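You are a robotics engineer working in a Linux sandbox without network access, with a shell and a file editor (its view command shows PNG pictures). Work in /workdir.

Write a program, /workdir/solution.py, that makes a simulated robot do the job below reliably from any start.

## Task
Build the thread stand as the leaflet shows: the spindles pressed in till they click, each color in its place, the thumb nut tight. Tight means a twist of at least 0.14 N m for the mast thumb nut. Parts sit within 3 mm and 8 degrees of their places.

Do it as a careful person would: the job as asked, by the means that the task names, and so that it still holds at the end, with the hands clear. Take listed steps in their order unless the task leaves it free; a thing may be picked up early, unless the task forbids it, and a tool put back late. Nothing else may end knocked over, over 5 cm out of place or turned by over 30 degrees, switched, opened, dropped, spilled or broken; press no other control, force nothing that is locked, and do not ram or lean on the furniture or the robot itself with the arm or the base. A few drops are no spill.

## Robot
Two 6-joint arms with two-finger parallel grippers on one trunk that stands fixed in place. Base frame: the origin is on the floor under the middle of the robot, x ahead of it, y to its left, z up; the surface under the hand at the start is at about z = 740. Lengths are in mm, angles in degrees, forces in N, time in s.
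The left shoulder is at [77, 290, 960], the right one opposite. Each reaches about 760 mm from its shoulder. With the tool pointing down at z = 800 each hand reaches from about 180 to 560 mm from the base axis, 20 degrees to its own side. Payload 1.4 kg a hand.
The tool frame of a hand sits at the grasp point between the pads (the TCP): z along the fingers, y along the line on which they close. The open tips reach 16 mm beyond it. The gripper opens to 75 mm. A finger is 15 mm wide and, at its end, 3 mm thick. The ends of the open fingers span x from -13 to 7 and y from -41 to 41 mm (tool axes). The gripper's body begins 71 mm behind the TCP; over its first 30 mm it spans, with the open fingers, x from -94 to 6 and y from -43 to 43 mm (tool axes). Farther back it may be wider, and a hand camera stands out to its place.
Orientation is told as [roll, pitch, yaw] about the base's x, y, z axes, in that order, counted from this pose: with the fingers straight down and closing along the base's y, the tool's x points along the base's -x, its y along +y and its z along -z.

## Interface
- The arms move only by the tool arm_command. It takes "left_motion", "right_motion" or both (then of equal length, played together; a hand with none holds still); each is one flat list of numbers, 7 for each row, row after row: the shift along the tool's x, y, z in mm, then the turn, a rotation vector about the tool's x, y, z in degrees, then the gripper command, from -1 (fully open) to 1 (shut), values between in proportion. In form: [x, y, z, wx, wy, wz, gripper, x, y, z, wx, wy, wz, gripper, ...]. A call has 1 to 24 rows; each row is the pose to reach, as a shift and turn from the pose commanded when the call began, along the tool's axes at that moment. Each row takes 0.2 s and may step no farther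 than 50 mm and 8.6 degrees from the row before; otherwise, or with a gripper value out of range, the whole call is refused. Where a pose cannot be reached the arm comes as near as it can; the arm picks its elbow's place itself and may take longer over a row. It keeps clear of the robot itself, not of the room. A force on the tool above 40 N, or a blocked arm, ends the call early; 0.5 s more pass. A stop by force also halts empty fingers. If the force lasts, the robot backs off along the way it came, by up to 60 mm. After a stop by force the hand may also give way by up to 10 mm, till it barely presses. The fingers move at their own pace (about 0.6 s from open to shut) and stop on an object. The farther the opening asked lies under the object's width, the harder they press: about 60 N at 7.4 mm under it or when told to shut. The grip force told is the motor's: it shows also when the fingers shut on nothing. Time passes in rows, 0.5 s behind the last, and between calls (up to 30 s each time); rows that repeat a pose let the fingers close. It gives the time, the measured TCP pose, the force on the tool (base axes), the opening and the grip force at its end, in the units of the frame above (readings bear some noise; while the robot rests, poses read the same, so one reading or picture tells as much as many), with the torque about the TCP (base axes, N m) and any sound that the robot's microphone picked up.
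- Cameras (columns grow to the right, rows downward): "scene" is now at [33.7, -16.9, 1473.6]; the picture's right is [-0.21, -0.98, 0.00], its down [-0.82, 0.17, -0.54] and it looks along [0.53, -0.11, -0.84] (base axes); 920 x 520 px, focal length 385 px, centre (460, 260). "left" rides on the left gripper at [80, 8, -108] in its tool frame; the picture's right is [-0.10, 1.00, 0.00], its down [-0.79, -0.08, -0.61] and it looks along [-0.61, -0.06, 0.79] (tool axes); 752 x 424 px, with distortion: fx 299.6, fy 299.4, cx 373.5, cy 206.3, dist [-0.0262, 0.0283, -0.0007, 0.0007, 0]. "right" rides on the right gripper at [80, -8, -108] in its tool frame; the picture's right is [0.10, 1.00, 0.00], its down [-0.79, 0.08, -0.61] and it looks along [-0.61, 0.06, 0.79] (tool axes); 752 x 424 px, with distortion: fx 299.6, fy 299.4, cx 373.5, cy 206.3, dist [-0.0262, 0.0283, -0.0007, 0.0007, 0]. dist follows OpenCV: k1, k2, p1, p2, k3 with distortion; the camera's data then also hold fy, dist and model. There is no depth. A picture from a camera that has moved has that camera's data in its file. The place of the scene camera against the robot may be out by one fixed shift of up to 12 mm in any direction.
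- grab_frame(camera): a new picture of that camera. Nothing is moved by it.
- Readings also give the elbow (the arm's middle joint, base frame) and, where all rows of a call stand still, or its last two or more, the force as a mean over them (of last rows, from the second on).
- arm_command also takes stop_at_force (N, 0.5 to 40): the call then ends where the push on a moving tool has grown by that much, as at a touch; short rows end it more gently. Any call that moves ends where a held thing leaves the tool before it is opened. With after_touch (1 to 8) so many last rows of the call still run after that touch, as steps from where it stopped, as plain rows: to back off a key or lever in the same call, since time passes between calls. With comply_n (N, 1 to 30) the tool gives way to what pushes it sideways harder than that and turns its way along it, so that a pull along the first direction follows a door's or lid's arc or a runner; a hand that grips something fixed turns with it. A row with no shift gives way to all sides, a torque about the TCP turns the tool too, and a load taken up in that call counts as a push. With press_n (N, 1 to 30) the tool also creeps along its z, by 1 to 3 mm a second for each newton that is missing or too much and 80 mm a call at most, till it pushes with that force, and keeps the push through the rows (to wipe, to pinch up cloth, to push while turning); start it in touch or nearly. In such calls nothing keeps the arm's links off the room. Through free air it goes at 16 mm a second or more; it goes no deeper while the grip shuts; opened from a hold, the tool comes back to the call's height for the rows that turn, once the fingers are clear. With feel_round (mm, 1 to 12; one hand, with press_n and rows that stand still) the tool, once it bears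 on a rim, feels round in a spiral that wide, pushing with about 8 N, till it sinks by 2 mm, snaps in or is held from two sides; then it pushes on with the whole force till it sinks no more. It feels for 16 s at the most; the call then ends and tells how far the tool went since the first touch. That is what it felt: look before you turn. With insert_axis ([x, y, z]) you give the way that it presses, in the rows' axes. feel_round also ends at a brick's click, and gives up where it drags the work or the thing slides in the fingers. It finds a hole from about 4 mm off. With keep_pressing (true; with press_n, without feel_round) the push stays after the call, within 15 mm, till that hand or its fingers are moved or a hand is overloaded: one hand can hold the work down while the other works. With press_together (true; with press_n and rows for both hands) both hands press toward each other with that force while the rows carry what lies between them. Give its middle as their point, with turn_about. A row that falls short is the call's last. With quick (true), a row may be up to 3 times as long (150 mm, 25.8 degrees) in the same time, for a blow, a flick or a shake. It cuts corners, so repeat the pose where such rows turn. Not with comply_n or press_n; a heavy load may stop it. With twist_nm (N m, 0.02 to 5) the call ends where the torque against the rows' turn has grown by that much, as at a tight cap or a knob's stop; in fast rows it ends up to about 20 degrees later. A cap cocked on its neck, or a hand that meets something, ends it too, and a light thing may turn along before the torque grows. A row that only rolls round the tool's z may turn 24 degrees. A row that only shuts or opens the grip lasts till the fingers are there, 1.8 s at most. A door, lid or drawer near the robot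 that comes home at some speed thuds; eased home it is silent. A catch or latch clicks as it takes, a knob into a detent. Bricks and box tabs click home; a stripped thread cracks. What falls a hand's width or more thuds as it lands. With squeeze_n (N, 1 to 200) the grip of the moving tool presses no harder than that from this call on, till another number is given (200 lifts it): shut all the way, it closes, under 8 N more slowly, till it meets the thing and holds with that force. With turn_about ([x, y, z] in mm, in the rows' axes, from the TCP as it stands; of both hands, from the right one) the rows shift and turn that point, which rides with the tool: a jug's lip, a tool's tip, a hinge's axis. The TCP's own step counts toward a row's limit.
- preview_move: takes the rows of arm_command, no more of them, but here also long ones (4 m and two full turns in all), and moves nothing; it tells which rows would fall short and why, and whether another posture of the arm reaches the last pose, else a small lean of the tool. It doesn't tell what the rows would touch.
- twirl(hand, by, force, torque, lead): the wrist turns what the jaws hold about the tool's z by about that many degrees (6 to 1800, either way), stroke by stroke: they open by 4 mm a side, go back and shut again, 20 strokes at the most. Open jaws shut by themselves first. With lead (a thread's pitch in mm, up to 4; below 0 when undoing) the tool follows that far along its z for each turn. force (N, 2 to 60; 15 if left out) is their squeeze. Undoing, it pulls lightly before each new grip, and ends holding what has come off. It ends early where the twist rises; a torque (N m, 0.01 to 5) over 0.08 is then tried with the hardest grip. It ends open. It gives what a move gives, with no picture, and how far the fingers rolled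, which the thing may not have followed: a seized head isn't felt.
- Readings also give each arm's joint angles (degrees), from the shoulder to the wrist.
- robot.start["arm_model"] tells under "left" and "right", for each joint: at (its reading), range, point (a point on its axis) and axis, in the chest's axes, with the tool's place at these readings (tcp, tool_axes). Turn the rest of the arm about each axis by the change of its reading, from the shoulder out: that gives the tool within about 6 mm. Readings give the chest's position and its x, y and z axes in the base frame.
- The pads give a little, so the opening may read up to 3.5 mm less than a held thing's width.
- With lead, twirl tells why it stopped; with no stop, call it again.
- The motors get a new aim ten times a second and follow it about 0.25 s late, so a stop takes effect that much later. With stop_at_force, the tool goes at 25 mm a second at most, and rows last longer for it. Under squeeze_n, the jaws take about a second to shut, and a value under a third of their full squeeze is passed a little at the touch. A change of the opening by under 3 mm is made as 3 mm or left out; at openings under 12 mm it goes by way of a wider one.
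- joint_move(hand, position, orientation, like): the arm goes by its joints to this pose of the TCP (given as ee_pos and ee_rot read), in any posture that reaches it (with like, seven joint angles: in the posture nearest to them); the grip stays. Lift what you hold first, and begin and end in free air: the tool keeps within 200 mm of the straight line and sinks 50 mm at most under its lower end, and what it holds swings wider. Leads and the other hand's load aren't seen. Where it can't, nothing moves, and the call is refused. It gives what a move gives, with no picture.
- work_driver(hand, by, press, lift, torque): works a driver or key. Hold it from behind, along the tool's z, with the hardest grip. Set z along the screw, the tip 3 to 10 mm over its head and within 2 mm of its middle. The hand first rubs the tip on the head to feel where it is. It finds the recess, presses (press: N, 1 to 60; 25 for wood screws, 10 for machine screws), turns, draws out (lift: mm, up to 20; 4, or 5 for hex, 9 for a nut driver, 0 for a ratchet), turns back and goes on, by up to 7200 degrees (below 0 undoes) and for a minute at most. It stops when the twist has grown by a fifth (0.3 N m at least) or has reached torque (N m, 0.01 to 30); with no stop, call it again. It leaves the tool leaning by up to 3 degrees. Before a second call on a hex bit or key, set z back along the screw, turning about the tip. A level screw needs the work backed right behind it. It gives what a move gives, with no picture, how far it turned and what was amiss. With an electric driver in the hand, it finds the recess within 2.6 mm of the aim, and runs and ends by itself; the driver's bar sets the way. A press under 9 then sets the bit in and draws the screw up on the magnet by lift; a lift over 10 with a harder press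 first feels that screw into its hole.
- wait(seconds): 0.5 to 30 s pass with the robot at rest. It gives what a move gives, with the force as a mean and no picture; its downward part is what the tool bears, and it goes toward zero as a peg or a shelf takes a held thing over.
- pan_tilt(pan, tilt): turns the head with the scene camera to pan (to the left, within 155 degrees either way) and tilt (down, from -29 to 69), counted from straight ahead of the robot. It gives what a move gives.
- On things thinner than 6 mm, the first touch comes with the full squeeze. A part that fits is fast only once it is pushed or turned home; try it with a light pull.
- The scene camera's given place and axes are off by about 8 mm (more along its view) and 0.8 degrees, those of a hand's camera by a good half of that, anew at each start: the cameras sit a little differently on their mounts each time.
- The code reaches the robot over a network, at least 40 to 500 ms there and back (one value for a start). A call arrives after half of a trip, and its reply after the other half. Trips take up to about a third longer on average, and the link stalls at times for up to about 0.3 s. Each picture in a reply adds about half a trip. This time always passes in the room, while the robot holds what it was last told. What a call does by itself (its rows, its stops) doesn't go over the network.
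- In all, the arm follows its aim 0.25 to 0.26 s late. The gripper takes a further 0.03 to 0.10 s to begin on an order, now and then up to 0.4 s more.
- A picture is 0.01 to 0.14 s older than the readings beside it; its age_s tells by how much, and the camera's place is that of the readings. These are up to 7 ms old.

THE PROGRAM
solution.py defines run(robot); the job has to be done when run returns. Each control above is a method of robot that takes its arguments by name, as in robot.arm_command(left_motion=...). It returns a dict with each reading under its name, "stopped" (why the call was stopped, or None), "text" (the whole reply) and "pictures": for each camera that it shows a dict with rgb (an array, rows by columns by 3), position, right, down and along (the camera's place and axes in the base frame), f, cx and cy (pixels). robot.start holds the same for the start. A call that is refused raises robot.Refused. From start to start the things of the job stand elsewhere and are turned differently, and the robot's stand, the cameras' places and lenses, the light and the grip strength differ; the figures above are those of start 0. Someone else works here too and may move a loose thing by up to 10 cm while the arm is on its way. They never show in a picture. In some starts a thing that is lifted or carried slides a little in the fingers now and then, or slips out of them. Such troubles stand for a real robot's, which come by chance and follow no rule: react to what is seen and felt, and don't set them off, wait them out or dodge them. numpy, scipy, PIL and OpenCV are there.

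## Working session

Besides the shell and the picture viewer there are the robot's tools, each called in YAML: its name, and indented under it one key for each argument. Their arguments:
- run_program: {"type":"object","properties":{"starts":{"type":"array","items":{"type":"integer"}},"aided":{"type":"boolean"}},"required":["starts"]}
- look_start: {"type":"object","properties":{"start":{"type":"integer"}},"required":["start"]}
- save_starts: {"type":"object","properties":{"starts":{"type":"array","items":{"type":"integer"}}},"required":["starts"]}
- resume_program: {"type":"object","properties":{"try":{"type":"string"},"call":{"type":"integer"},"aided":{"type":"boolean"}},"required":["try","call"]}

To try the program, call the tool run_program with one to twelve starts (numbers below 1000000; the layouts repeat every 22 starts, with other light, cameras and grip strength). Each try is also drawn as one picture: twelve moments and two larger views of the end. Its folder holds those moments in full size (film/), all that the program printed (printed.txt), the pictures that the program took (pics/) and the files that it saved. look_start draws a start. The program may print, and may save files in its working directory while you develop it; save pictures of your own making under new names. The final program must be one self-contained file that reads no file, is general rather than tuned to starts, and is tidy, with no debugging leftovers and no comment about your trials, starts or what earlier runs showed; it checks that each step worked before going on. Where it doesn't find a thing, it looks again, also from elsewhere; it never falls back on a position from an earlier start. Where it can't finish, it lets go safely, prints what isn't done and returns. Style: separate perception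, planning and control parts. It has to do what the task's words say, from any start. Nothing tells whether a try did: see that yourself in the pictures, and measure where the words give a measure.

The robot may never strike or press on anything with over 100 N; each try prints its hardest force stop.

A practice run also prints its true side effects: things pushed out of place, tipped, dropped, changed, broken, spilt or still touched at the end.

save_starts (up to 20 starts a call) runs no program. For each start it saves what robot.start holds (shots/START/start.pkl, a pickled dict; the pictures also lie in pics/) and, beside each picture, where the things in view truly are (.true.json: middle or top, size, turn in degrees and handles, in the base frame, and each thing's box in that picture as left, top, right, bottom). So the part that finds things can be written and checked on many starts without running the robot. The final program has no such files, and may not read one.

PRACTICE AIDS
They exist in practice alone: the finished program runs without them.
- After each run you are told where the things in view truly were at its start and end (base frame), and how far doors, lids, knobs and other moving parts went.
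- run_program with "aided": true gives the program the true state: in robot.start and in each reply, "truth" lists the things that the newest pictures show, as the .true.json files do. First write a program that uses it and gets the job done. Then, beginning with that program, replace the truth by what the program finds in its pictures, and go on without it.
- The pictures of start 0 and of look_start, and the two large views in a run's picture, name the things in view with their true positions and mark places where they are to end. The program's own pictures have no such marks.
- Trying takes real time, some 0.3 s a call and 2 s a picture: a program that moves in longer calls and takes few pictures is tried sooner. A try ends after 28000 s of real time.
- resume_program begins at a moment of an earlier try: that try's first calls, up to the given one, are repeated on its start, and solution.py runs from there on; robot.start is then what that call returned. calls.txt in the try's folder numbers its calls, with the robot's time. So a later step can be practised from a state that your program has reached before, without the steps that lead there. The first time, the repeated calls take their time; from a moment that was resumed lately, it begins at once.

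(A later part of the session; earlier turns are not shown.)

```bash
cd /workdir; cat src/h_control.py src/k_handling.py
```

```text
import numpy as np
from scipy.spatial.transform import Rotation
from a_geometry import *
from b_kinematics import *
from c_things import *
from d_fitting import *
from e_calibration import *
from f_world import *

# ======================================================================== control: the arms


class Link:
    """The robot's controls, its latest readings, and what its microphone picked up."""

    def __init__(self, robot):
        self.robot, self.readings, self.arms, self.heard = robot, robot.start, [], []

    def call(self, name, **arguments):
        try:
            reply = getattr(self.robot, name)(**arguments)
        except self.robot.Refused as refusal:
            raise Mishap(f"{name} was refused: {refusal}")
        self.heard += [line for line in reply["text"].splitlines() if line.startswith("heard")]
        if "left_ee_pos" in reply:
            self.readings = reply
            for arm in self.arms:
                arm.update()
        return reply

    def view(self, camera):
        return View(self.call("grab_frame", camera=camera)["pictures"][camera])


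class Head:
    """The camera on the robot's head, and its pose in the world's frame."""

    def __init__(self, link, camera):
        self.link, self.camera = link, camera

    def view(self):
        """A picture with the arms masked out."""
        view = self.link.view("scene")
        view.camera = self.camera
        for arm in self.link.arms:
            for body in arm.bodies:
                view.blocked |= view.silhouette(*body, grow=8)
        return view


class Arm:
    """One arm with its gripper and camera. Poses are true poses in the world's frame, but for the reading and the aim."""

    STIFFNESS = np.array([80, 80, 80, 10, 10, 10.0])  # of the joints, in N m per radian

    def __init__(self, link, name):
        self.link, self.name = link, name
        self.side = 1 if name == "left" else -1
        self.chain, self.mount = Chain(self.side), camera_mount(self.side)
        self.held, self.in_hand, self.as_gripped, self.held_width, self.has_slid = None, None, None, 0.0, False
        self.release_opening = FULL_OPENING
        self.aim, self.grip = self._reading(), -1.0
        self.calibration = Calibration(self.chain, np.eye(4), self.chain.solve(self.aim))
        self.update()
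        link.arms.append(self)

    def read(self, key):
        return np.array(self.link.readings[f"{self.name}_{key}"], float)

    def _reading(self):
        return pose(Rotation.from_euler("xyz", self.read("ee_rot"), degrees=True).as_matrix() @ DOWN, self.read("ee_pos"))

    def update(self):
        self.reading, self.opening = self._reading(), float(self.read("grip_width"))
        self.posture = self.chain.nearest(self.reading)
        self.calibration.follow(self.posture)
        self.tool = self.calibration.true_pose(self.reading)
        if self.held:
            self.held.T = self.tool @ self.in_hand

    def hold(self, part, in_hand):
        self.held, self.in_hand, self.as_gripped, self.held_width, self.has_slid = part, in_hand, in_hand, self.opening, False
        self.update()

    def check_hold(self):
        if self.held and self.opening < self.held_width / 3:
            part, self.held = self.held, None
            part.lose()
            raise Mishap(f"the {part.name} slipped out of the {self.name} hand")

    @property
    def shape(self):
        return hand_shape(self.side, round(self.opening))

    @property
    def bodies(self):
        """The hand and the forearm: their shapes and poses."""
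        elbow, wrist = apply(self.calibration.robot_base, self.chain.forward(self.posture)[1][2:4])
        return [(self.shape, self.tool), (FOREARM, pose(swing(Z, wrist - elbow), elbow))]

    @property
    def shoulder(self):
        return apply(self.calibration.robot_base, self.chain.points[0])

    def postures_for(self, tools):
        return self.chain.solve(self.calibration.reading_for(tools, rounds=2))

    def tools_at(self, postures):
        return nudged(self.calibration.robot_base @ self.chain.forward(postures)[0], self.calibration.error(postures))

    def view(self):
        """A picture from the hand's camera, with the gripper masked out."""
        view = self.link.view(self.name)
        view.camera = self.tool @ self.mount
        view.blocked |= view.silhouette(gripper_shape(round(self.opening)), self.tool, grow=3)
        return view

    def play(self, aims, **options):
        """Sends the arm through these aims, one row each. Gives the reason if it was stopped on the way."""
        aims = self.chain.forward(self.chain.nearest(np.asarray(aims)))[0]
        for first in range(0, len(aims), 24):
            stopped = self._send(inverse(self.aim) @ aims[first:first + 24], **options)
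            self.aim = aims[first:first + 24][-1]
            if stopped:
                if self.held:
                    self._send(pose(p=np.zeros((4, 3))))  # fingers that have lost their hold shut meanwhile
                self.jump(self.reading)
            self.check_hold()
            if stopped:
                return stopped
        return None

    def _send(self, rows, **options):
        rows = np.c_[place_of(rows), turn_of(axes_of(rows)), np.full(len(rows), self.grip)]
        return self.link.call("arm_command", **{self.name + "_motion": rows.ravel().tolist()}, **options)["stopped"]

    def must_play(self, aims, **options):
        stopped = self.play(aims, **options)
        if stopped:
            raise Mishap(f"the {self.name} arm was stopped: {stopped}")

    def jump(self, reading):
        """Goes by the joints to a reading, which also makes the commanded pose known exactly."""
        q = self.chain.nearest(reading)
        reading = self.chain.forward(q)[0]
        angles = Rotation.from_matrix(axes_of(reading) @ DOWN).as_euler("xyz", degrees=True)
        reply = self.link.call("joint_move", hand=self.name, position=place_of(reading).tolist(),
                               orientation=angles.tolist(), like=[q[0], q[1], 0.0, *q[2:]])
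        self.aim = self.reading if reply["stopped"] else reading

    def follow(self, route):
        """Goes through the postures after the first, straight in the joints."""
        start = self.chain.nearest(self.aim)
        for end in route[1:]:
            way = self.chain.forward(np.linspace(start, end, 21))[0]
            moves = difference(way[1:], way[:-1])
            length = 20 * max(norm(moves[:, :3]).max() / 40, norm(moves[:, 3:]).max() / 7.5)
            pieces = int(length / 14) + 1
            shares = np.concatenate([(piece + eased(length / pieces)) / pieces for piece in range(pieces)])
            for postures in np.split(start + np.outer(shares, end - start), pieces):
                self.must_play(self.chain.forward(postures)[0])
            start = end

    def nudge(self, twist, pace=8.0):
        """Moves the aim by a twist in the robot's axes, in rows of pace mm at most."""
        shares = eased(max(norm(twist[:3]), 4 * norm(twist[3:])) / pace)
        self.must_play(nudged(self.aim, np.outer(shares, twist)))

    def glide(self, T, pace=8.0):
        """Sends the tool straight to T."""
        self.nudge(difference(self.calibration.reading_for(T), self.aim), pace)

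    def relax(self):
        """Takes the push off what the hand touches."""
        self.nudge(difference(self.reading, self.aim), pace=5.0)

    @property
    def lead(self):
        """The pose that fine moves go by: that of the held part, else that of the tool."""
        return self.held.T if self.held else self.tool

    def correct(self, twist, pace=3.0):
        """Moves the aim by as much as should give the lead this twist."""
        target = moved(self.tool, twist, place_of(self.lead))
        self.nudge(difference(self.calibration.reading_for(target), self.reading), pace)

    def shift(self, by, pace=8.0):
        self.correct(np.r_[by, 0, 0, 0], pace)

    def settle(self, T, across=0.6, along=2.0, tries=6):
        """Corrects the aim till the lead is at T."""
        for _ in range(tries):
            miss = difference(T, self.lead)
            if norm(miss[:2]) < across and abs(miss[2]) < along and norm(miss[3:]) < 0.8:
                break
            self.correct(miss * (0.8, 0.8, 0.6, 0.7, 0.7, 0.7))

    def loaded(self, aims, forces):
        """The aims at which the soft joints push with these forces while the lead stays where the given aims have it."""
        q = self.chain.nearest(aims)
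        T, points, axes = self.chain.forward(q)
        levers = np.cross(axes, place_of(T @ inverse(self.tool) @ self.lead)[..., None, :] - points) / 1000
        torques = (levers * (forces @ axes_of(self.calibration.robot_base))[..., None, :]).sum(-1)
        return self.chain.forward(q + np.degrees(torques / self.STIFFNESS))[0]

    def open_to(self, opening, then=()):
        self.grip = float(np.clip(1 - 2 * opening / FULL_OPENING, -1, 1))
        self.must_play([self.aim, *then])

    def close(self, force, then=()):
        self.grip = 1.0
        self.must_play([self.aim, self.aim, *then], squeeze_n=force)

    def close_and_twist(self, force, aims, torque):
        """Grips and goes through the aims. Tells whether the torque against their turn grew to this."""
        self.grip = 1.0
        return "torque" in (self.play([self.aim, self.aim, *aims], squeeze_n=force, twist_nm=torque) or "")
from contextlib import suppress
import numpy as np
from a_geometry import *
from c_things import *
from f_world import *
from g_planning import *
from h_control import *
from j_sight import *
from tracing import trace

# ======================================================================== control: handling the parts

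HOVER = 7.0


def parking_reading(arm):
    return tool_pose((220, 430 * arm.side, 1010), 25 * arm.side)


def travel(world, arm, T):
    posture = arm.postures_for(T)
    route = arm.chain.slack(posture) > -1 and plan_route(arm, world, posture)
    if not route:
        raise Mishap(f"the {arm.name} arm has no free way")
    arm.follow(route)


def park(world, arm):
    if norm(place_of(arm.reading) - place_of(parking_reading(arm))) > 20:
        travel(world, arm, arm.calibration.true_pose(parking_reading(arm)))


def other_arm(world, arm):
    return next(other for other in world.arms if other is not arm)


def post_lookout(world, arms, target, **wishes):
    """Sends the arm that is best placed for it to look at the target. Gives that arm, or None."""
    plans = [plan for arm in arms for plan in plan_lookout(arm, world, target, **wishes)]
    for cost, arm, tool in sorted(plans, key=lambda plan: plan[0])[:30:3]:
        route = plan_route(arm, world, arm.postures_for(tool))
        trace("lookout", arm, cost, tool, route)
        if route:
            arm.follow(route)
            return arm
    return None


def rock_flat(arm, grip):
    """Rocks the fingers on a bar that they hold by its corners, pressing it on its support, till it lies flat on the pads."""
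    for angle in (4, 7, 10):
        if arm.opening > grip.width + 1:
            turns = np.outer(angle * np.sin(np.linspace(0, 2 * np.pi, 13)), arm.aim[:3, 1])
            arm.must_play(np.r_[arm.loaded(nudged(arm.aim, np.c_[0 * turns, turns]), -4 * Z), [arm.aim]])
            trace("note", "rocked", angle, arm.opening)


def take(world, part, transfer, rise=LIFT):
    """Grips the part as planned and lifts it."""
    arm, grip, planned = transfer.arm, transfer.grip, part.middle
    park(world, other_arm(world, arm))
    arm.release_opening = opening_for(part.kind, grip)
    arm.open_to(arm.release_opening)
    travel(world, arm, backed(part.T @ transfer.tool_on_part, BACK_OFF))
    for distance in (18, 3):
        if not see_lying(world, arm, part) or norm(part.middle - planned) > 14:
            part.doubt = 12.0
            arm.glide(backed(arm.tool, 30))
            raise Mishap(f"the {part.name} isn't where it was")
        arm.glide(backed(part.T @ transfer.tool_on_part, distance), pace=5.0)
    tool = part.T @ transfer.tool_on_part
    arm.settle(tool, across=1.0, along=1.2)
    arm.close(part.kind.squeeze)
    trace("closed", arm, part, tool)
    if grip.twist:
        rock_flat(arm, grip)
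    if not grip.fits(arm.opening):
        part.doubt = 8.0
        part.shunned.append(grip)
        arm.open_to(arm.release_opening)
        arm.glide(backed(tool, BACK_OFF))
        raise Mishap(f"the fingers missed the {part.name}")
    off = difference(inverse(arm.tool) @ tool, np.eye(4)) * (1, 0, 1, 0, 1, 0)
    arm.hold(part, nudged(np.eye(4), off) @ inverse(grip.holding))
    arm.shift(rise * Z, pace=5.0)
    if transfer.final:
        see_held(world, arm)
        check_grip(arm)


def check_grip(arm):
    if arm.has_slid:
        raise Mishap(f"the {arm.held.name} has slid in the fingers")


def let_go(arm):
    """Opens the fingers round what they hold, and backs off."""
    arm.relax()
    arm.held = None
    arm.open_to(arm.release_opening)
    arm.glide(backed(arm.tool, BACK_OFF), pace=6.0)


def height_over(goal, T):
    return (place_of(T) - place_of(goal)) @ axis_of(goal)


def raised(goal, height):
    return shifted(goal, height * axis_of(goal))


def carry_over(world, arm, goal, rise):
    """Brings the held part to rise mm over the goal, turned as suits the arm."""
    goal = plan_placing(arm, world, goal, rise)
    if goal is None:
        raise Mishap(f"the {arm.held.name} lies badly in the hand")
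    travel(world, arm, raised(goal, rise) @ inverse(arm.in_hand))


def set_down(world, arm, goal):
    """Puts the held part down on a level support."""
    part = arm.held
    goal = plan_placing(arm, world, goal, LIFT)
    if goal is None:
        raise Mishap(f"the {part.name} lies badly in the hand")
    travel(world, arm, shifted(goal, LIFT * Z) @ inverse(arm.in_hand))
    with suppress(Mishap):
        see_held(world, arm)
    goal = part.kind.like(goal, part.T)
    arm.glide(shifted(goal, HOVER * Z) @ inverse(arm.in_hand), pace=5.0)
    arm.settle(shifted(goal, 5 * Z), across=2.0)
    arm.shift(-9 * Z, pace=2.0)
    let_go(arm)
    part.doubt = 8.0
    trace("set_down", part)


def put_aside(world, arm, is_urgent=True):
    """Puts the held part down at a free spot. Unless that is urgent, it is kept if it can't be laid at rest."""
    goal = plan_parting(arm, world, is_urgent)
    if goal is not None:
        set_down(world, arm, goal)
    elif is_urgent:
        raise Mishap(f"the {arm.held.name} can't be put down")


def withdraw(world, arm):
    """Takes the hand, and what it holds, clear of whatever it is near."""
    solids = [(BASE, world.base), (BOARD, np.eye(4)), (TABLE_TOP, np.eye(4)), *world.occluders(arm.held)]

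    def room(shape, T):
        return min(shape.gaps(T[None], *solid)[0] for solid in solids)

    if arm.held:
        rise = next((rise for rise in range(0, 90, 5) if room(arm.held.shape, shifted(arm.held.T, rise * Z)) > 5), 0)
        if rise:
            arm.glide(shifted(arm.tool, rise * Z), pace=4.0)
    elif room(arm.shape, arm.tool) < 10:
        arm.open_to(max(arm.opening, arm.release_opening))
        arm.glide(backed(arm.tool, BACK_OFF), pace=6.0)
```

```bash
cd /workdir; cat src/g_planning.py; cat src/l_finding.py
```

```text
import copy
import numpy as np
from scipy.sparse.csgraph import dijkstra
from a_geometry import *
from c_things import *
from f_world import *

# ======================================================================== planning

BACK_OFF = 50.0
LIFT = 30.0
REGRIP_COST = 7.0
PINCH_OPENING = 24.0


def backed(tools, distance):
    """The tools drawn back and upward from what lies between their fingers."""
    closing = tools[..., :3, 1]
    upward = unit(Z - closing[..., 2:] * closing)
    return shifted(tools, distance * unit(upward - axis_of(tools)))


def opening_for(kind, grip):
    return float(min(2 * round(grip.span / 2 + kind.play), FULL_OPENING))


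def forearm_gaps(arm, postures, obstacles):
    joints = apply(arm.calibration.robot_base, arm.chain.forward(postures)[1])
    points = np.concatenate([np.linspace(joints[:, 2], joints[:, 3], 8), joints[None, :, 4]])
    return np.array([shape.distance(apply(inverse(T), points)).min(0) - FOREARM_RADIUS for shape, T, _ in obstacles])


def posture_costs(arm, world, tools, without, least_slack):
    q = arm.postures_for(tools)
    slack = arm.chain.slack(q)
    cost = (np.maximum(14 - slack, 0) / 7) ** 2 + ((q[:, 4] - 90) / 45) ** 2 + (q[:, 5] / 100) ** 2 + (q[:, 0] / 50) ** 4
    cost[slack < least_slack] = np.inf
    free = np.isfinite(cost)
    if free.any():
        cost[free] += np.where(forearm_gaps(arm, q[free], world.obstacles(arm, *without)).min(0) > 5, 0, np.inf)
    return cost


def crowding_costs(shape, poses, world, without, room=0.0):
    """What it costs for the shape to be at each of the poses; it may come close to the supports."""
    cost = np.zeros(len(poses))
    for other, where, doubt in [(*support, None) for support in world.supports()] + world.obstacles(*without):
        free = np.isfinite(cost)
        gaps = shape.gaps(poses[free], other, where, room + (1.0 if doubt is None else 10 + doubt)) - room
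        if doubt is None:
            cost[free] += np.where(gaps > 0.2, 0, np.inf)
        else:
            cost[free] += np.where(gaps > 1 + doubt / 4, (np.maximum(10 + doubt - gaps, 0) / 7) ** 2, np.inf)
    return cost


def holding_costs(arm, world, part, T, tools, openings, rise, least_slack):
    """What it costs for the arm to be at each tool pose by the part at T, to raise it, and to back off from it."""
    without = [part, *world.arms]
    stations = [tools, backed(tools, BACK_OFF), shifted(tools, rise * Z), backed(tools, 20), shifted(tools, rise / 2 * Z)]
    cost = np.zeros(len(tools))
    for station in stations[:3]:
        free = np.isfinite(cost)
        if free.any():
            cost[free] = np.maximum(cost[free], posture_costs(arm, world, station[free], without, least_slack))
    for opening in np.unique(openings):
        hand = hand_shape(arm.side, opening)
        chosen = np.flatnonzero(np.isfinite(cost) & (openings == opening))
        crowding = np.zeros(len(chosen))
        for i, station in enumerate(stations):
            free = np.isfinite(crowding)
            poses = station[chosen[free]]
            here = crowding_costs(hand, poses, world, without)
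            if i in (0, 1, 3) and part is not arm.held:
                here[hand.gaps(poses, part.shape, T, 1.0) < 0.2] = np.inf
            crowding[free] = np.maximum(crowding[free], here)
        cost[chosen] += crowding
    return cost


class Access:
    """For each of a part's grips, what it costs an arm to take the part at T, or to leave it there, and the tool's pose."""

    def __init__(self, arm, world, part, T, taking, wanted=True, rise=LIFT, least_slack=1.5):
        kind = part.kind
        tools = T @ kind.turns @ np.array([grip.closing if taking else grip.holding for grip in kind.grips])[:, None]
        openings = np.broadcast_to([[opening_for(kind, grip)] for grip in kind.grips], tools.shape[:2])
        outward = unit((place_of(T) - arm.shoulder) * (1, 1, 0))
        tried = (axis_of(tools)[..., 2] < 0.2) & (tools[..., :3, 0] @ unit(outward + Z) < 0.3) & np.c_[wanted]
        costs = np.full(tried.shape, np.inf)
        costs[tried] = holding_costs(arm, world, part, T, tools[tried], openings[tried], rise, least_slack)
        self.arm, self.T, self.costs = arm, T, costs.min(1)
        self.usable = np.isfinite(self.costs)
        self.tools = tools[np.arange(len(tools)), costs.argmin(1)]


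class Transfer:
    """Picking a part up and putting it down, with one arm and one grip."""

    def __init__(self, part, pick, place, final):
        costs = pick.costs + place.costs + [grip.cost + 3 * part.shunned.count(grip) for grip in part.kind.grips]
        best = costs.argmin()
        self.arm, self.grip, self.cost, self.final = pick.arm, part.kind.grips[best], costs[best], final
        self.tool_on_part, self.goal = inverse(pick.T) @ pick.tools[best], place.T


def free_spots(world, part, arm):
    """Places on a level support, handy for the arm, that have room for the part and the hand."""
    xs, ys = grid(range(300, 521, 20), range(-400, 401, 20))
    points = apply(arm.calibration.robot_base, np.c_[xs, ys, 0 * xs])
    points[:, 2] = [support_level(point) for point in points]
    room = np.abs(BOARD_PLAN.distance(points)) + 25
    for shape, T, doubt in [(BEARERS, np.eye(4), 0), (RACK, np.eye(4), 0), *world.obstacles(part, *world.arms)]:
        room = np.minimum(room, shape.distance(apply(inverse(T), points + 12 * Z)) - doubt)
    reach = norm((points - arm.shoulder)[:, :2])
    costs = (np.maximum(part.shape.radius + 70 - room, 0) / 15) ** 2 + ((reach - 400) / 50) ** 2
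    costs += norm(points - part.middle) / 200
    spots = []
    for point in points[np.argsort(costs)]:
        if len(spots) < 3 and all(norm(point - spot) > 110 for spot in spots):
            spots.append(point)
    return spots


def plan_staging(world, part, places=(), limit=np.inf):
    """The best transfer to a free spot, given the accesses to the goal; None unless all in all it costs under limit."""
    kind, best = part.kind, None
    handy = np.array([grip.cost < 1 for grip in kind.grips])
    picks = [Access(arm, world, part, part.T, True) for arm in world.arms]
    for tilt, last_tilt in kind.rests.items():
        azimuths = [0] if tilt == 0 and kind.round else range(0, 360, 30)
        for pick in (pick for pick in picks if pick.usable.any()):
            for spot in free_spots(world, part, pick.arm)[:3 if len(azimuths) == 1 else 2]:
                for azimuth in azimuths:
                    rest, lying = kind.resting(spot, tilt, azimuth), kind.resting(spot, last_tilt, azimuth)
                    first = Transfer(part, pick, Access(pick.arm, world, part, rest, False, pick.usable), False)
                    if first.cost + REGRIP_COST >= limit:
                        continue
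                    again = [Access(arm, world, part, lying, True, kind.sound) for arm in world.arms]
                    onward = [Transfer(part, *pair, True).cost for pair in zip(again, places)]
                    onward += [3 * REGRIP_COST + access.costs[handy].min() for access in again] + [9 * REGRIP_COST]
                    if first.cost + REGRIP_COST + min(onward) < limit:
                        best, limit = first, first.cost + REGRIP_COST + min(onward)
        if best and limit < 9 * REGRIP_COST:
            break
    return best


def plan_transfer(world, part, goal, rise):
    """The first transfer on the cheapest way to bring the part to its goal, or None."""
    places = [Access(arm, world, part, goal, False, part.kind.sound, rise, 4.0) for arm in world.arms]
    direct = min((Transfer(part, Access(place.arm, world, part, part.T, True, place.usable), place, True)
                  for place in places), key=lambda transfer: transfer.cost)
    is_good = direct.cost < (1.5 if part.kind.round else 4) * REGRIP_COST
    staging = None if is_good else plan_staging(world, part, places, direct.cost)
    return staging or (direct if np.isfinite(direct.cost) else None)


def stays_handy(world, part, stand):
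    """Whether a hand could still take the part well with all of the stand (shapes and poses) built."""
    later = copy.copy(world)
    later.fixtures = world.fixtures + stand
    later.parts = [other for other in world.parts if other.kind is part.kind]
    return any(Access(arm, later, part, part.T, True, part.kind.sound).costs.min() < 4 for arm in world.arms)


def plan_placing(arm, world, goal, rise):
    """The best of the goal's like poses for the part as it now lies in the hand, or None."""
    part = arm.held
    goals = goal @ part.kind.turns
    openings = np.full(len(goals), arm.release_opening)
    costs = holding_costs(arm, world, part, goal, goals @ inverse(arm.in_hand), openings, rise, 1.5)
    return goals[costs.argmin()] if np.isfinite(costs.min()) else None


def plan_parting(arm, world, is_urgent):
    """A pose at a free spot in which the arm can leave what it holds: at rest or, if need be, low over it; or None."""
    part, azimuths = arm.held, range(0, 360, 30)
    spots = free_spots(world, part, arm)
    goals = [part.kind.resting(spot, tilt, azimuth) for tilt in part.kind.rests for spot in spots
             for azimuth in azimuths[:1 if part.kind.round and not tilt else None]]
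    goals += [part.kind.lying(spot + height * Z, turn_about(Z, azimuth) @ axes_of(part.T))
              for height in (0, 10, 25) for spot in spots for azimuth in azimuths if is_urgent]
    return next((goal for goal in goals if plan_placing(arm, world, goal, LIFT) is not None), None)


def plan_strokes(world, nut):
    """An arm, and the grip and the turns about the nut's axis with which it can best turn the nut clockwise."""
    plans, without = [], [nut, *world.arms]
    for arm in world.arms:
        angles = bearing(place_of(nut.T) - arm.shoulder) + steps(90, 3)[::-1]
        for tilt in (45, 50, 55, 60, 65, 70):
            grip = Grip(over_tips(4.5, 7, tilt), 28, 7, tilt)
            tools = pose(turn_about(Z, angles), place_of(nut.T)) @ grip.holding
            costs = posture_costs(arm, world, tools, without, 7.0)
            costs += crowding_costs(hand_shape(arm.side, opening_for(NUT, grip)), tools, world, without)
            free = np.flatnonzero(np.isfinite(costs))
            run = max(np.split(free, np.flatnonzero(np.diff(free) > 1) + 1), key=len)
            while len(run) > 38:
                run = run[1:] if costs[run[0]] > costs[run[-1]] else run[:-1]
            if len(run) > 8:
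                plans.append((tilt / 5 - len(run), arm, grip, angles[run[0]], angles[run[-1]]))
    return min(plans, key=lambda plan: plan[0])[1:] if plans else None


def plan_pinch(world, bar, goal):
    """An arm and a tool pose at which its fingers shut on one of the bar's outer wires, with the bar at goal; or None."""
    grips = [Grip((-48, y, 4), 2.5, 8, tilt, lean, cost=tilt_cost(tilt, 55) + (lean / 20) ** 2)
             for y in (-75, 75) for tilt in range(30, 71, 10) for lean in (-15, 0, 15)]
    tools = goal @ np.array([grip.holding for grip in grips])
    plans = [(cost + grip.cost, arm, tool) for arm in world.arms for grip, tool, cost in
             zip(grips, tools, holding_costs(arm, world, bar, goal, tools, np.full(len(tools), PINCH_OPENING), 0.0, 3.0))]
    cost, arm, tool = min(plans, key=lambda plan: plan[0])
    return (arm, tool) if np.isfinite(cost) else None


def plan_lookout(arm, world, target, subjects=(), sights=(), elevation=55.0, distance=200.0):
    """Tool poses from which the camera sees the target well, from other sides than sights; each after its cost."""
    azimuths, tilts, dips, distances = grid(bearing(target - arm.shoulder) + steps(75, 15), range(0, 76, 15), (12, 24),
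                                            (180, 225, 290, 360))
    tools = tool_pose(np.zeros(3), azimuths, tilts)
    cameras = tools @ arm.mount
    lines = (axes_of(cameras) @ turn_about(X, dips))[..., 2]
    eyes = target - distances[:, None] * lines
    tools = shifted(tools, eyes - place_of(cameras))
    costs = posture_costs(arm, world, tools, (), 4.0) + np.abs(distances - distance) / 50
    costs += ((90 - angle_between(lines, -Z) - elevation) / 25) ** 2
    for sight in sights:
        costs += (np.maximum(np.abs(angle_between(lines, sight) - 90) - 35, 0) / 12) ** 2
    for probe in target + 8 * np.r_[np.eye(3), -np.eye(3)[:2]]:
        hidden = [shape.hides(apply(inverse(T), probe), apply(inverse(T), eyes))
                  for shape, T in world.occluders(*subjects) + world.grippers(arm)]
        costs += 1.5 * np.any(hidden, 0)
    free = np.isfinite(costs)
    costs[free] += crowding_costs(arm.shape, tools[free], world, [arm], room=12.0)
    return [(costs[i], arm, tools[i]) for i in np.flatnonzero(np.isfinite(costs))]


def plan_route(arm, world, goal):
    """Postures that lead the arm, and what it holds, to the goal posture clear of everything; or None."""
    routes = (route_with_room(arm, world, goal, *room) for room in ((20, 50, 0.2), (14, 15, 0.12), (7, 5, 0.05)))
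    return next((route for route in routes if route), None)


def route_with_room(arm, world, goal, room, headroom, slope):
    """A route that keeps room mm from things and headroom more over the supports; from its ends it gains that by the slope."""
    start = arm.posture
    bodies = [(arm.shape, np.eye(4))] + ([(arm.held.shape, arm.in_hand)] if arm.held else [])
    obstacles = [(*support, headroom) for support in world.supports()[:2]] + world.obstacles(arm, arm.held)

    def gaps(postures):
        tools = arm.tools_at(postures)
        return np.r_[[shape.gaps(tools @ offset, other, where, room + doubt) - doubt
                      for shape, offset in bodies for other, where, doubt in obstacles],
                     forearm_gaps(arm, postures, obstacles)]

    end_gaps, end_tools = gaps(np.array([start, goal])), arm.tools_at(np.array([start, goal]))

    def is_clear(postures):
        apart = np.maximum(norm(place_of(arm.tools_at(postures))[:, None] - place_of(end_tools)) - 15, 0)
        needed = np.minimum((end_gaps[:, None] - 1.5 + slope * apart).min(-1), room - 0.1)
        return (gaps(postures) >= needed).all(0)

    def is_open(a, b):
        return is_clear(np.linspace(a, b, int(np.abs(b - a).max() / 2) + 3)).all()

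    if is_open(start, goal):
        return [start, goal]
    ends = [shifted(T, up * Z + back * way) for T in end_tools for way in (unit((arm.shoulder - place_of(T)) * (1, 1, 0)), -axis_of(T))
            for up, back in ((50, 0), (90, 30), (150, 80), (25, 60), (90, 140), (220, 140))]
    random = np.random.default_rng(room)
    scattered = np.linspace(start, goal, 40) + random.normal(size=(40, 6)) * (12, 18, 18, 20, 15, 25) - (0, 15, 0, 0, 0, 0)
    nodes = np.unique(np.r_[arm.postures_for(np.array(ends)), scattered], axis=0)
    nodes = nodes[arm.chain.slack(nodes) > 1]
    nodes = np.r_[[start, goal], nodes[is_clear(nodes)]]
    lengths = norm((nodes[:, None] - nodes) * (1, 1, 0.8, 0.5, 0.5, 0.3)) + 8
    checked = set()
    for _ in range(120):
        distances, before = dijkstra(lengths, directed=False, indices=1, return_predecessors=True)
        if not np.isfinite(distances[0]):
            break
        route = [0]
        while route[-1] != 1:
            route.append(before[route[-1]])
        blocked = next((leg for leg in zip(route, route[1:]) if leg not in checked and not is_open(*nodes[list(leg)])), None)
        if blocked is None:
            return list(nodes[route])
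        checked.update(zip(route, route[1:route.index(blocked[1])]))
        lengths[blocked] = lengths[blocked[::-1]] = 0
    return None
from contextlib import suppress
import numpy as np
from k_handling import *
from tracing import trace

# ======================================================================== control: looking for things

HEAD_POSES = ((0, 55), (18, 48), (-18, 48), (0, 42), (0, 65))


def survey_room(link, world):
    """Finds the board, the base and what stands about, and reads the leaflet. Gives the cones' colours in their order."""
    for pan, tilt in HEAD_POSES:
        link.call("pan_tilt", pan=pan, tilt=tilt)
        view = link.view("scene")
        board = find_board(view)
        leaflet = board and read_leaflet(view.at(board[1]))
        if leaflet:
            break
    else:
        raise Mishap("the parts board and the leaflet don't show")
    (robot_base, camera), (colours, sheet) = board, leaflet
    for arm in world.arms:
        arm.calibration = Calibration(arm.chain, robot_base, arm.posture)
        arm.update()
    world.head = Head(link, camera)
    world.fixtures = [(TRUNK, robot_base), (BEYOND_TABLE, np.eye(4))]
    world.clutter = [(shape, np.eye(4)) for shape in (sheet, *Survey(view.at(camera), world).clutter())]
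    return colours


def free_arms(world):
    return [arm for arm in world.arms if not arm.held]


def clear_view(world):
    """A picture from the head with the free arms out of the way."""
    for arm in free_arms(world):
        park(world, arm)
    return world.head.view()


def find_stand(world, view):
    """Follows the base to where the head's picture shows it, if it has moved. Tells whether it shows."""
    T = find_base(view, world)
    if T is not None and (np.abs(difference(T, world.base)) > (2.5, 2.5, 2.5, 1.5, 1.5, 1.5)).any():
        world.move_base(T)
    return T is not None


def calibrate(world, arm):
    """Finds where the hand's camera sits and how the arm's readings are off, by looking at the base."""
    mount, good_looks = None, 0
    for x, y, elevation, distance in ((0, 0, 60, 290), (0, 60, 40, 225), (30, 130, 70, 225), (0, 0, 45, 360), (0, 40, 70, 290)):
        if post_lookout(world, [arm], apply(world.base, (x, y * arm.side, 10)), elevation=elevation, distance=distance):
            if mount is None:
                mount = find_camera_mount(arm.link.view(arm.name), arm.side, arm.opening)
                arm.mount = arm.mount if mount is None else mount
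            good_looks += see_stand(world, arm)
        if good_looks == 3:
            return park(world, arm)
    raise Mishap(f"the {arm.name} hand's camera doesn't show the base")


def locate(world, part):
    """Takes a close look at a part whose place is roughly known, and more from elsewhere if in doubt.

    Tells whether it is there.
    """
    recognition = Recognition(world, part)
    for _ in range(3):
        sights = [part.middle - view.eye for view in recognition.views]
        arm = post_lookout(world, free_arms(world), part.middle, subjects=[part], sights=sights)
        if arm is None:
            break
        recognition.add(placed_view(world, arm))
        if recognition.is_sure:
            part.T, part.level, part.doubt = recognition.best.T, recognition.best.is_level, 2.0
            return True
        if recognition.is_hopeless:
            break
    return False


def leads(world, part):
    """Rough poses at which a lost part may lie: by what is new to the head's camera, by all it shows, then by the hands'."""
    view, last = clear_view(world), part.lost_at
    if part.backdrop:
        yield from Survey(view, world, part.backdrop).spots(part)[:3]
    yield from Survey(view, world).spots(part)[:3]
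    targets = np.array([(0, 0, 0), (140, 0, 0), (-170, 0, 0), *zip(*grid((-120, 120), (-200, 200), 0)), (-40, 380, 0), (-40, -380, 0)])
    for target in [last * (1, 1, 0), *targets[np.argsort(norm(targets - last))]]:
        arm = post_lookout(world, free_arms(world), target * 1.0, distance=290.0)
        if arm:
            yield from Survey(placed_view(world, arm), world).spots(part)[:2]


def search_for(world, part):
    """Looks all over the table for a part that isn't where it was thought to be."""
    part.lose()
    tried = 2 * part.dead_ends
    for T in leads(world, part):
        middle = apply(T, part.shape.middle)
        if sum(norm(middle - other) < 10 + part.shape.radius / 3 for other in tried) < 1 + (len(tried) > 8):
            tried.append(middle)
            part.suspect(T)
            if locate(world, part):
                return
            part.T = None
    raise Mishap(f"the {part.name} doesn't show anywhere")


def spot_parts(world, view):
    """Gives each part that has no pose yet a rough one, by the head's picture."""
    survey = Survey(view, world)
    for part in world.parts:
        part.backdrop = view
        if part.T is None:
            part.suspect(next(iter(survey.spots(part)), None))


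def make_sure_of(world, part):
    if part.T is None or part.doubt > 2 and not locate(world, part):
        search_for(world, part)


def take_stock(world, *without):
    """Looks over the table from the head, and finds again what has been moved."""
    view = clear_view(world)
    if not find_stand(world, view) and not (post_lookout(world, world.arms[:1], place_of(world.base), distance=290.0)
                                            and see_stand(world, world.arms[0])):
        raise Mishap("the base doesn't show")
    loose = world.placed(*world.seated, *without)
    for part in loose:
        if seems_moved(view, part):
            trace("note", "moved?", part.name)
            part.doubt = 12.0
    for part in loose:
        with suppress(Mishap):
            make_sure_of(world, part)
            part.backdrop = view
    return view


def is_found_in_place(world, part, place):
    """Whether a part that was last known to be close to its place sits in it, by a good look from both hands."""
    target = apply(world.pose_of(place), part.shape.middle)
    if norm((part.whereabouts - target)[:2]) > 30:
        return False
    arms, sights = [], []
    for arm in world.arms:
        if post_lookout(world, [arm], target, subjects=[part, place.host], sights=sights, elevation=40.0):
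            arms.append(arm)
            sights.append(target - place_of(arm.tool @ arm.mount))
    return sits_in_place(world, arms, part, place)


def unseen_parts(world):
    """The seated parts that don't show in their places from any side, but for those that the cones cover."""
    unseen = [part for part in world.seated if part.kind not in (SPINDLE, HOLDER)]
    for arm, height in ((arm, height) for height in (60, 160, 10) for arm in world.arms):
        target = apply(world.base, (20, 30 * arm.side, height))
        if unseen and post_lookout(world, [arm], target, subjects=world.seated, elevation=35.0, distance=225.0):
            shown = seen_in_place(world, arm)
            unseen = [part for part in unseen if part not in shown]
            park(world, arm)
    return unseen
```

```bash
cd /workdir; cat dev/cp.py dev/rs.sh dev/sm.sh dev/lg.sh; cat dev/tracing.py; ls runs/029_start10 runs/029_start10/pics | head -60
```

```text
"load a checkpoint offline"
import sys,glob,types
sys.path[:0]=['/workdir/src','/workdir/dev']
from n_job import *
import tracing,n_job
tracing.STATE['file']=sys.stdout
class Dummy:
    Refused=Exception;start={}
def load(run,n):
    d=sorted(glob.glob(f'/workdir/runs/{run}'))[-1]
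    job=tracing.restore(Dummy(),f'{d}/cp_{n}.pkl');return job,job.world
def names(world,*without):
    return ['table','board','bearers','base']+['clutter']*len(world.clutter)+['trunk','beyond']+[p.name for p in world.placed(*without)]+[a.name+x for a in world.arms if a not in without for x in(' hand',' forearm')]
def show_gaps(arm,world,q):
    obs=[(*s,0.) for s in world.supports()]+world.obstacles(arm,arm.held);T=arm.tools_at(q[None]);fg=forearm_gaps(arm,q[None],obs)[:,0]
    print(q.round(),'slack %.0f'%arm.chain.slack(q),place_of(T[0]).round(),[(n,round(float(arm.shape.gaps(T,o,w,40.)[0])),round(float(f)),d) for n,(o,w,d),f in zip(names(world,arm,arm.held),obs,fg) if min(arm.shape.gaps(T,o,w,40.)[0],f)<20+d])
def why(arm,world,part,T,tool,opening,rise):
    hand=hand_shape(arm.side,opening);wo=[part,*world.arms];obs=[(*s,0) for s in world.supports()]+world.obstacles(*wo)
    for n,st in (('at',tool),('back',backed(tool,50)),('up',shifted(tool,rise*Z)),('back20',backed(tool,20))):
        q=arm.postures_for(st[None]);print(n,q[0].round(),'slack %.1f'%arm.chain.slack(q)[0],'self %.1f'%hand.gaps(st[None],part.shape,T,9.)[0],'fore %.0f'%forearm_gaps(arm,q,obs).min(),[(k,round(float(g),1)) for k,(o,w,d) in zip(names(world,*wo),obs) if (g:=hand.gaps(st[None],o,w,9.)[0])<9])
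#!/bin/bash
# rs.sh run call upto : solution.py continues from a checkpoint
cat > /workdir/solution.py <<F
import sys;sys.path[:0]=['/workdir/src','/workdir/dev']
import n_job,tracing
def run(robot): tracing.resumed(robot,'/workdir/runs/$1/cp_$2.pkl',lambda job,w: tracing.cont(job,w,'$3'))
F
#!/bin/bash
# sm.sh NNN : summary of a batch
for d in /workdir/runs/$1_start*; do
echo "== $(basename $d): $(tail -1 $d/log.txt | cut -c1-40) | steps $(grep -c STEP $d/log.txt) taps $(grep -c ' bear' $d/log.txt) rubs $(grep -c ' rub ' $d/log.txt) staged $(grep -c set_down $d/log.txt) | $(cat $d/printed.txt | tail -3 | cut -c1-200)"
grep "MISHAP\|moved?\|thud\|crack\|Error" $d/log.txt | sed 's/  */ /g; s/; the commanded pose is now the measured one//' | cut -c1-${2:-150} | head -${3:-8}
done
#!/bin/bash
# lg.sh [run-glob] [grep -v pattern]
d=$(ls -d /workdir/runs/${1:-*} | tail -1); sed 's/  */ /g; s/\[ /[/g; s/ \]/]/g' $d/log.txt | grep -v "${2:-zzzz}" | cut -c1-${3:-200}
"development traces"
import time,pickle,numpy as np,cv2,traceback,sys
np.set_printoptions(precision=2,suppress=True,linewidth=200)
from a_geometry import *
STATE={'truth':[],'n':0,'origin':np.zeros(3),'file':None,'t0':time.time(),'clock':0}
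SHOTS=[]
def log(*a):
    if STATE['file'] is None: STATE['file']=open('log.txt','w',buffering=1)
    print(f"#{STATE['n']}",*a,file=STATE['file'])
NAMES={'bobbin':'wound bobbin','thumb nut':'mast thumb nut','mast':'square mast'}
def truth_of(part,T=None):
    T=part.T if T is None else T
    if T is None: return None
    ts=[t for t in STATE['truth'] if 'centre' in t and (t['name']==NAMES.get(part.name,part.name) or part.colour and t['name']==part.colour+' thread cone')]
    return min(ts,key=lambda t:norm(np.array(t['centre'])-STATE['origin']-apply(T,part.shape.middle))) if ts else None
def err(part,T=None):
    t=truth_of(part,T)
    if not t: return ''
    T=part.T if T is None else T;m=part.shape.middle if part.kind.name!='cone' else np.array([0,0,29.])
    return f"err{(apply(T,m)-(np.array(t['centre'])-STATE['origin'])).round(1)} tilt {angle_between(axis_of(T),Z):.1f}/{t['tilt']}"
def tru(*names): return ' '.join(f"{t['name'].split()[-1]}{np.array(t['centre'])-STATE['origin']} y{t['yaw']} t{t['tilt']}" for t in STATE['truth'] if t['name'] in names)
def dump(view,items,tag):
    SHOTS.append(dict(jpg=cv2.imencode('.png',view.rgb.astype(np.uint8))[1],camera=view.camera,focal=view.focal,centre=view.centre,dist=view.distortion,blocked=np.packbits(view.blocked),tag=f"{tag}#{STATE['n']}",cam='hand',items=items,truth=STATE['truth'],origin=STATE['origin'],occ=[T for s,T in view.occluders]));view.shot=len(SHOTS)-1
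def save(): pickle.dump(SHOTS,open('shots.pkl','wb'))
def desc(T):
    z=axis_of(T);return f"az{bearing(z):.0f} tilt{angle_between(z,-Z):.0f} lean{np.degrees(np.arcsin(T[2,1])):.0f}"
def push(self):
    _, points, axes = self.chain.forward(self.posture);levers = np.cross(axes, place_of(self.reading) - points) / 1000
    return axes_of(self.calibration.robot_base) @ np.linalg.solve(levers.T @ (levers / self.STIFFNESS[:, None]) * 1000, place_of(self.aim) - place_of(self.reading))
def state(arm,goal):
    d=difference(arm.lead,goal).round(1);return f"off{d} push{push(arm).round(1)} F{arm.read('ft_force')} w{arm.opening}"
def checkpoint(job,name):
    from c_things import Kind,Grip,BOBBIN,NUT,HOLDER,CONE,SPINDLE,MAST,BAR
    K=[BOBBIN,NUT,HOLDER,CONE,SPINDLE,MAST,BAR];link=job.link;r=link.robot;link.robot=None;rd=link.readings;link.readings=None
    class P(pickle.Pickler):
        def persistent_id(s,o):
            if isinstance(o,Kind): return ('k',o.name)
            for k in K:
                if o is k.shape: return ('s',k.name)
    P(open(f'cp_{name}.pkl','wb')).dump((job,STATE['origin'],STATE['n']));link.robot=r;link.readings=rd
def restore(robot,path):
    from c_things import BOBBIN,NUT,HOLDER,CONE,SPINDLE,MAST,BAR
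    class U(pickle.Unpickler):
        def persistent_load(s,i): k=[k for k in (BOBBIN,NUT,HOLDER,CONE,SPINDLE,MAST,BAR) if k.name==i[1]][0];return k if i[0]=='k' else k.shape
    job,o,STATE['n']=U(open(path,'rb')).load();job.link.robot=Spy(robot);STATE['origin']=o;job.link.readings=robot.start;return job
def trace(what,*a):
    if what=='anchor':
        sg,arm,view,f=a;dump(view,[],arm.name[0]);view.arm=arm
        log('   look',view.shot,arm.name[0],'sup',' '.join(f'{f.support(b):.2f}/{len(f.matches(b))}' for b in sg.bodies if len(f.matches(b))),'ign',len(view.ignored),'tw',f.twists.get(view.freedoms[0],np.zeros(6)).round(1))
    elif what=='find':
        sg,part,body,f=a
        if f.support()<.4: log('  WEAK find',part.name,'sup %.2f n %d'%(f.support(),len(f.matches())),err(part,f.pose(body)))
        sg.subject=part
    elif what=='recognise':
        r=a[0];part=r.part;b=r.best
        for v in r.views:
            if hasattr(v,'shot'): SHOTS[v.shot]['items']=[i for i in SHOTS[v.shot]['items'] if i[0]=='base']+[(part.kind.name,b.T)]
        log('  recognise',part.name,[getattr(v,'shot',0) for v in r.views],'sup',np.array(b.supports),'lvl',b.is_level,'lead %.2f ev %.0f'%(r.lead,b.evidence),'SURE' if r.is_sure else '-',b.middle.round(),err(part,b.T))
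    elif what=='conclude':
        sg,f=a
        for v in sg.views:
            SHOTS[v.shot]['camera']=v.arm.tool@v.arm.mount;SHOTS[v.shot]['items']=[('base',sg.world.base)]+[(p.kind.name,p.T) for p in sg.world.placed()]
        p=getattr(sg,'subject',None)
        if p in sg.parts:
            b=sg.parts[p];log('   fit',p.name,[v.shot for v in sg.views],' '.join(f'{f.support(b,v):.2f}/{len(f.matches(b,v))}' for v in sg.views),f.twists[b.freedoms[0]].round(1),err(p),'base',difference(sg.world.base,np.eye(4))[[0,1,5]].round(1))
    elif what=='lookout': z=axis_of(a[2]);log('   lookout',a[0].name[0],'cost %.1f az %.0f tilt %.0f'%(a[1],bearing(z),angle_between(z,-Z)),place_of(a[2]).round(),'legs',a[3] and len(a[3])-1)
    elif what=='closed': log('  closed',a[1].name,'w',a[0].opening,'g',a[0].read('grip_force'),'off',difference(a[0].tool,a[2]).round(1))
    elif what=='line_up': log('  line_up',a[1].name,'miss',a[2].round(1),a[3])
    elif what in('bear','turn','rub','slid','pressed'): log(' ',what,state(*a[:2]),*a[2:])
    elif what=='plan':
        p,t=a;log(' PLAN',p.name,p.middle.round(),t and f"{t.arm.name} final={t.final} cost {t.cost:.1f} {desc(p.T@t.tool_on_part)} hold {desc(t.grip.holding)} to {place_of(t.goal).round()}")
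    elif what=='set_down': log('  set_down',a[0].name,err(a[0]))
    elif what=='gap': log('  gap %.2f'%a[0].gap,'skew %.1f'%difference(a[0].bar.T,a[0].world.base)[5],tru('mast thumb nut','guide bar','thread stand base'))
    elif what=='stroke': s=a[0];log('  stroke',*a[1:],'turned %.0f'%(bearing(axis_of(s.arm.tool))-s.first),'dz %.1f'%(s.arm.tool-s._tools(s.first))[2,3],'M',s.arm.read('ft_torque'),'w',s.arm.opening)
    elif what=='step': log('STEP',a[1],'clock',STATE['clock'],'real %.0f'%(time.time()-STATE['t0']),'cpu %.0f'%time.process_time());checkpoint(a[0],STATE['n']);save()
    elif what=='mishap': log('MISHAP',a[1],'@',' < '.join(f.name for f in traceback.extract_tb(a[1].__traceback__)[:0:-1]));checkpoint(a[0],STATE['n']);save()
    else: log(' ',*a)
class Spy:
    KNOWN=('left','right','chest','head','clock','text','truth','pictures','arm_model','taken')
    def __init__(s,robot):
        s.robot=robot;s.start=robot.start;s.Refused=robot.Refused;STATE['truth']=robot.start.get('truth') or [];s.prev={};s.orient()
    def orient(s):
        for t in STATE['truth']:
            if t['name']=='square mast' and not STATE['origin'].any(): b=t['centre'];STATE['origin']=np.array([b[0]-133.5,round((b[1]-185)/10)*10,751.])
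    def __getattr__(s,name):
        def call(**k):
            try: r=getattr(s.robot,name)(**k)
            finally: STATE['n']+=1
            STATE['truth']=r.get('truth') or STATE['truth'];STATE['clock']=r.get('clock',STATE['clock']);s.orient()
            if name!='grab_frame':
                extra=[l for l in r['text'].split('\n') if l and not l.startswith(s.KNOWN)]
                if extra: log('  !',name,*[e[:260] for e in extra])
            return r
        return call
def resumed(robot,path,body):
    import n_job
    job=restore(robot,path)
    for p in job.world.parts:
        for k,v in dict(backdrop=None,lost_at=np.zeros(3),dead_ends=[]).items():
            if not hasattr(p,k): setattr(p,k,v)
    for a in job.world.arms:
        a.update()
        if not hasattr(a,'has_slid'): a.has_slid=False
    try: body(job,job.world)
    except Exception: log(traceback.format_exc());print(traceback.format_exc())
    finally: log('END',STATE['clock']);save()
def cont(job,w,upto=None):
    "continues the job from a checkpoint"
    from n_job import BOBBIN,MAST,SPINDLE,HOLDER,CONE,BAR,NUT,Place,at,BOBBIN_SEAT,MAST_SEAT,SPINDLE_SEATS,COLLAR,FLANGE,MAST_SHOULDER,BAR_THICKNESS,THREAD_START,unseen_parts,Mishap
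    job.to_do+=['x']*9
    def fit(kind,places,colours=None):
        done=[p for p in w.seated if p.kind is kind];n=len(done)
        r=done+job.fit(kind,places[n:],colours and colours[n:])
        if kind.name==upto: raise StopIteration
        return r
    try:
        fit(BOBBIN,[Place(BOBBIN_SEAT)]);mast,=fit(MAST,[Place(MAST_SEAT)]);sp=fit(SPINDLE,[Place(s) for s in SPINDLE_SEATS])
        hs=fit(HOLDER,[Place(at(0,0,COLLAR),s) for s in sp]);fit(CONE,[Place(at(0,0,FLANGE),h) for h in hs],[p.colour for p in w.parts if p.kind is CONE])
        bar,=fit(BAR,[Place(at(0,0,MAST_SHOULDER),mast)]);nut,=(p for p in w.parts if p.kind is NUT)
        job.persist(job.fasten,nut,Place(at(0,0,BAR_THICKNESS+THREAD_START),bar));print('unseen',job.persist(unseen_parts,w))
    except StopIteration: pass
    job.finish()
runs/029_start10:
calls.txt
film.png
log.txt
printed.txt
shots.pkl
solution.pyls: cannot access 'runs/029_start10/pics': No such file or directory
```

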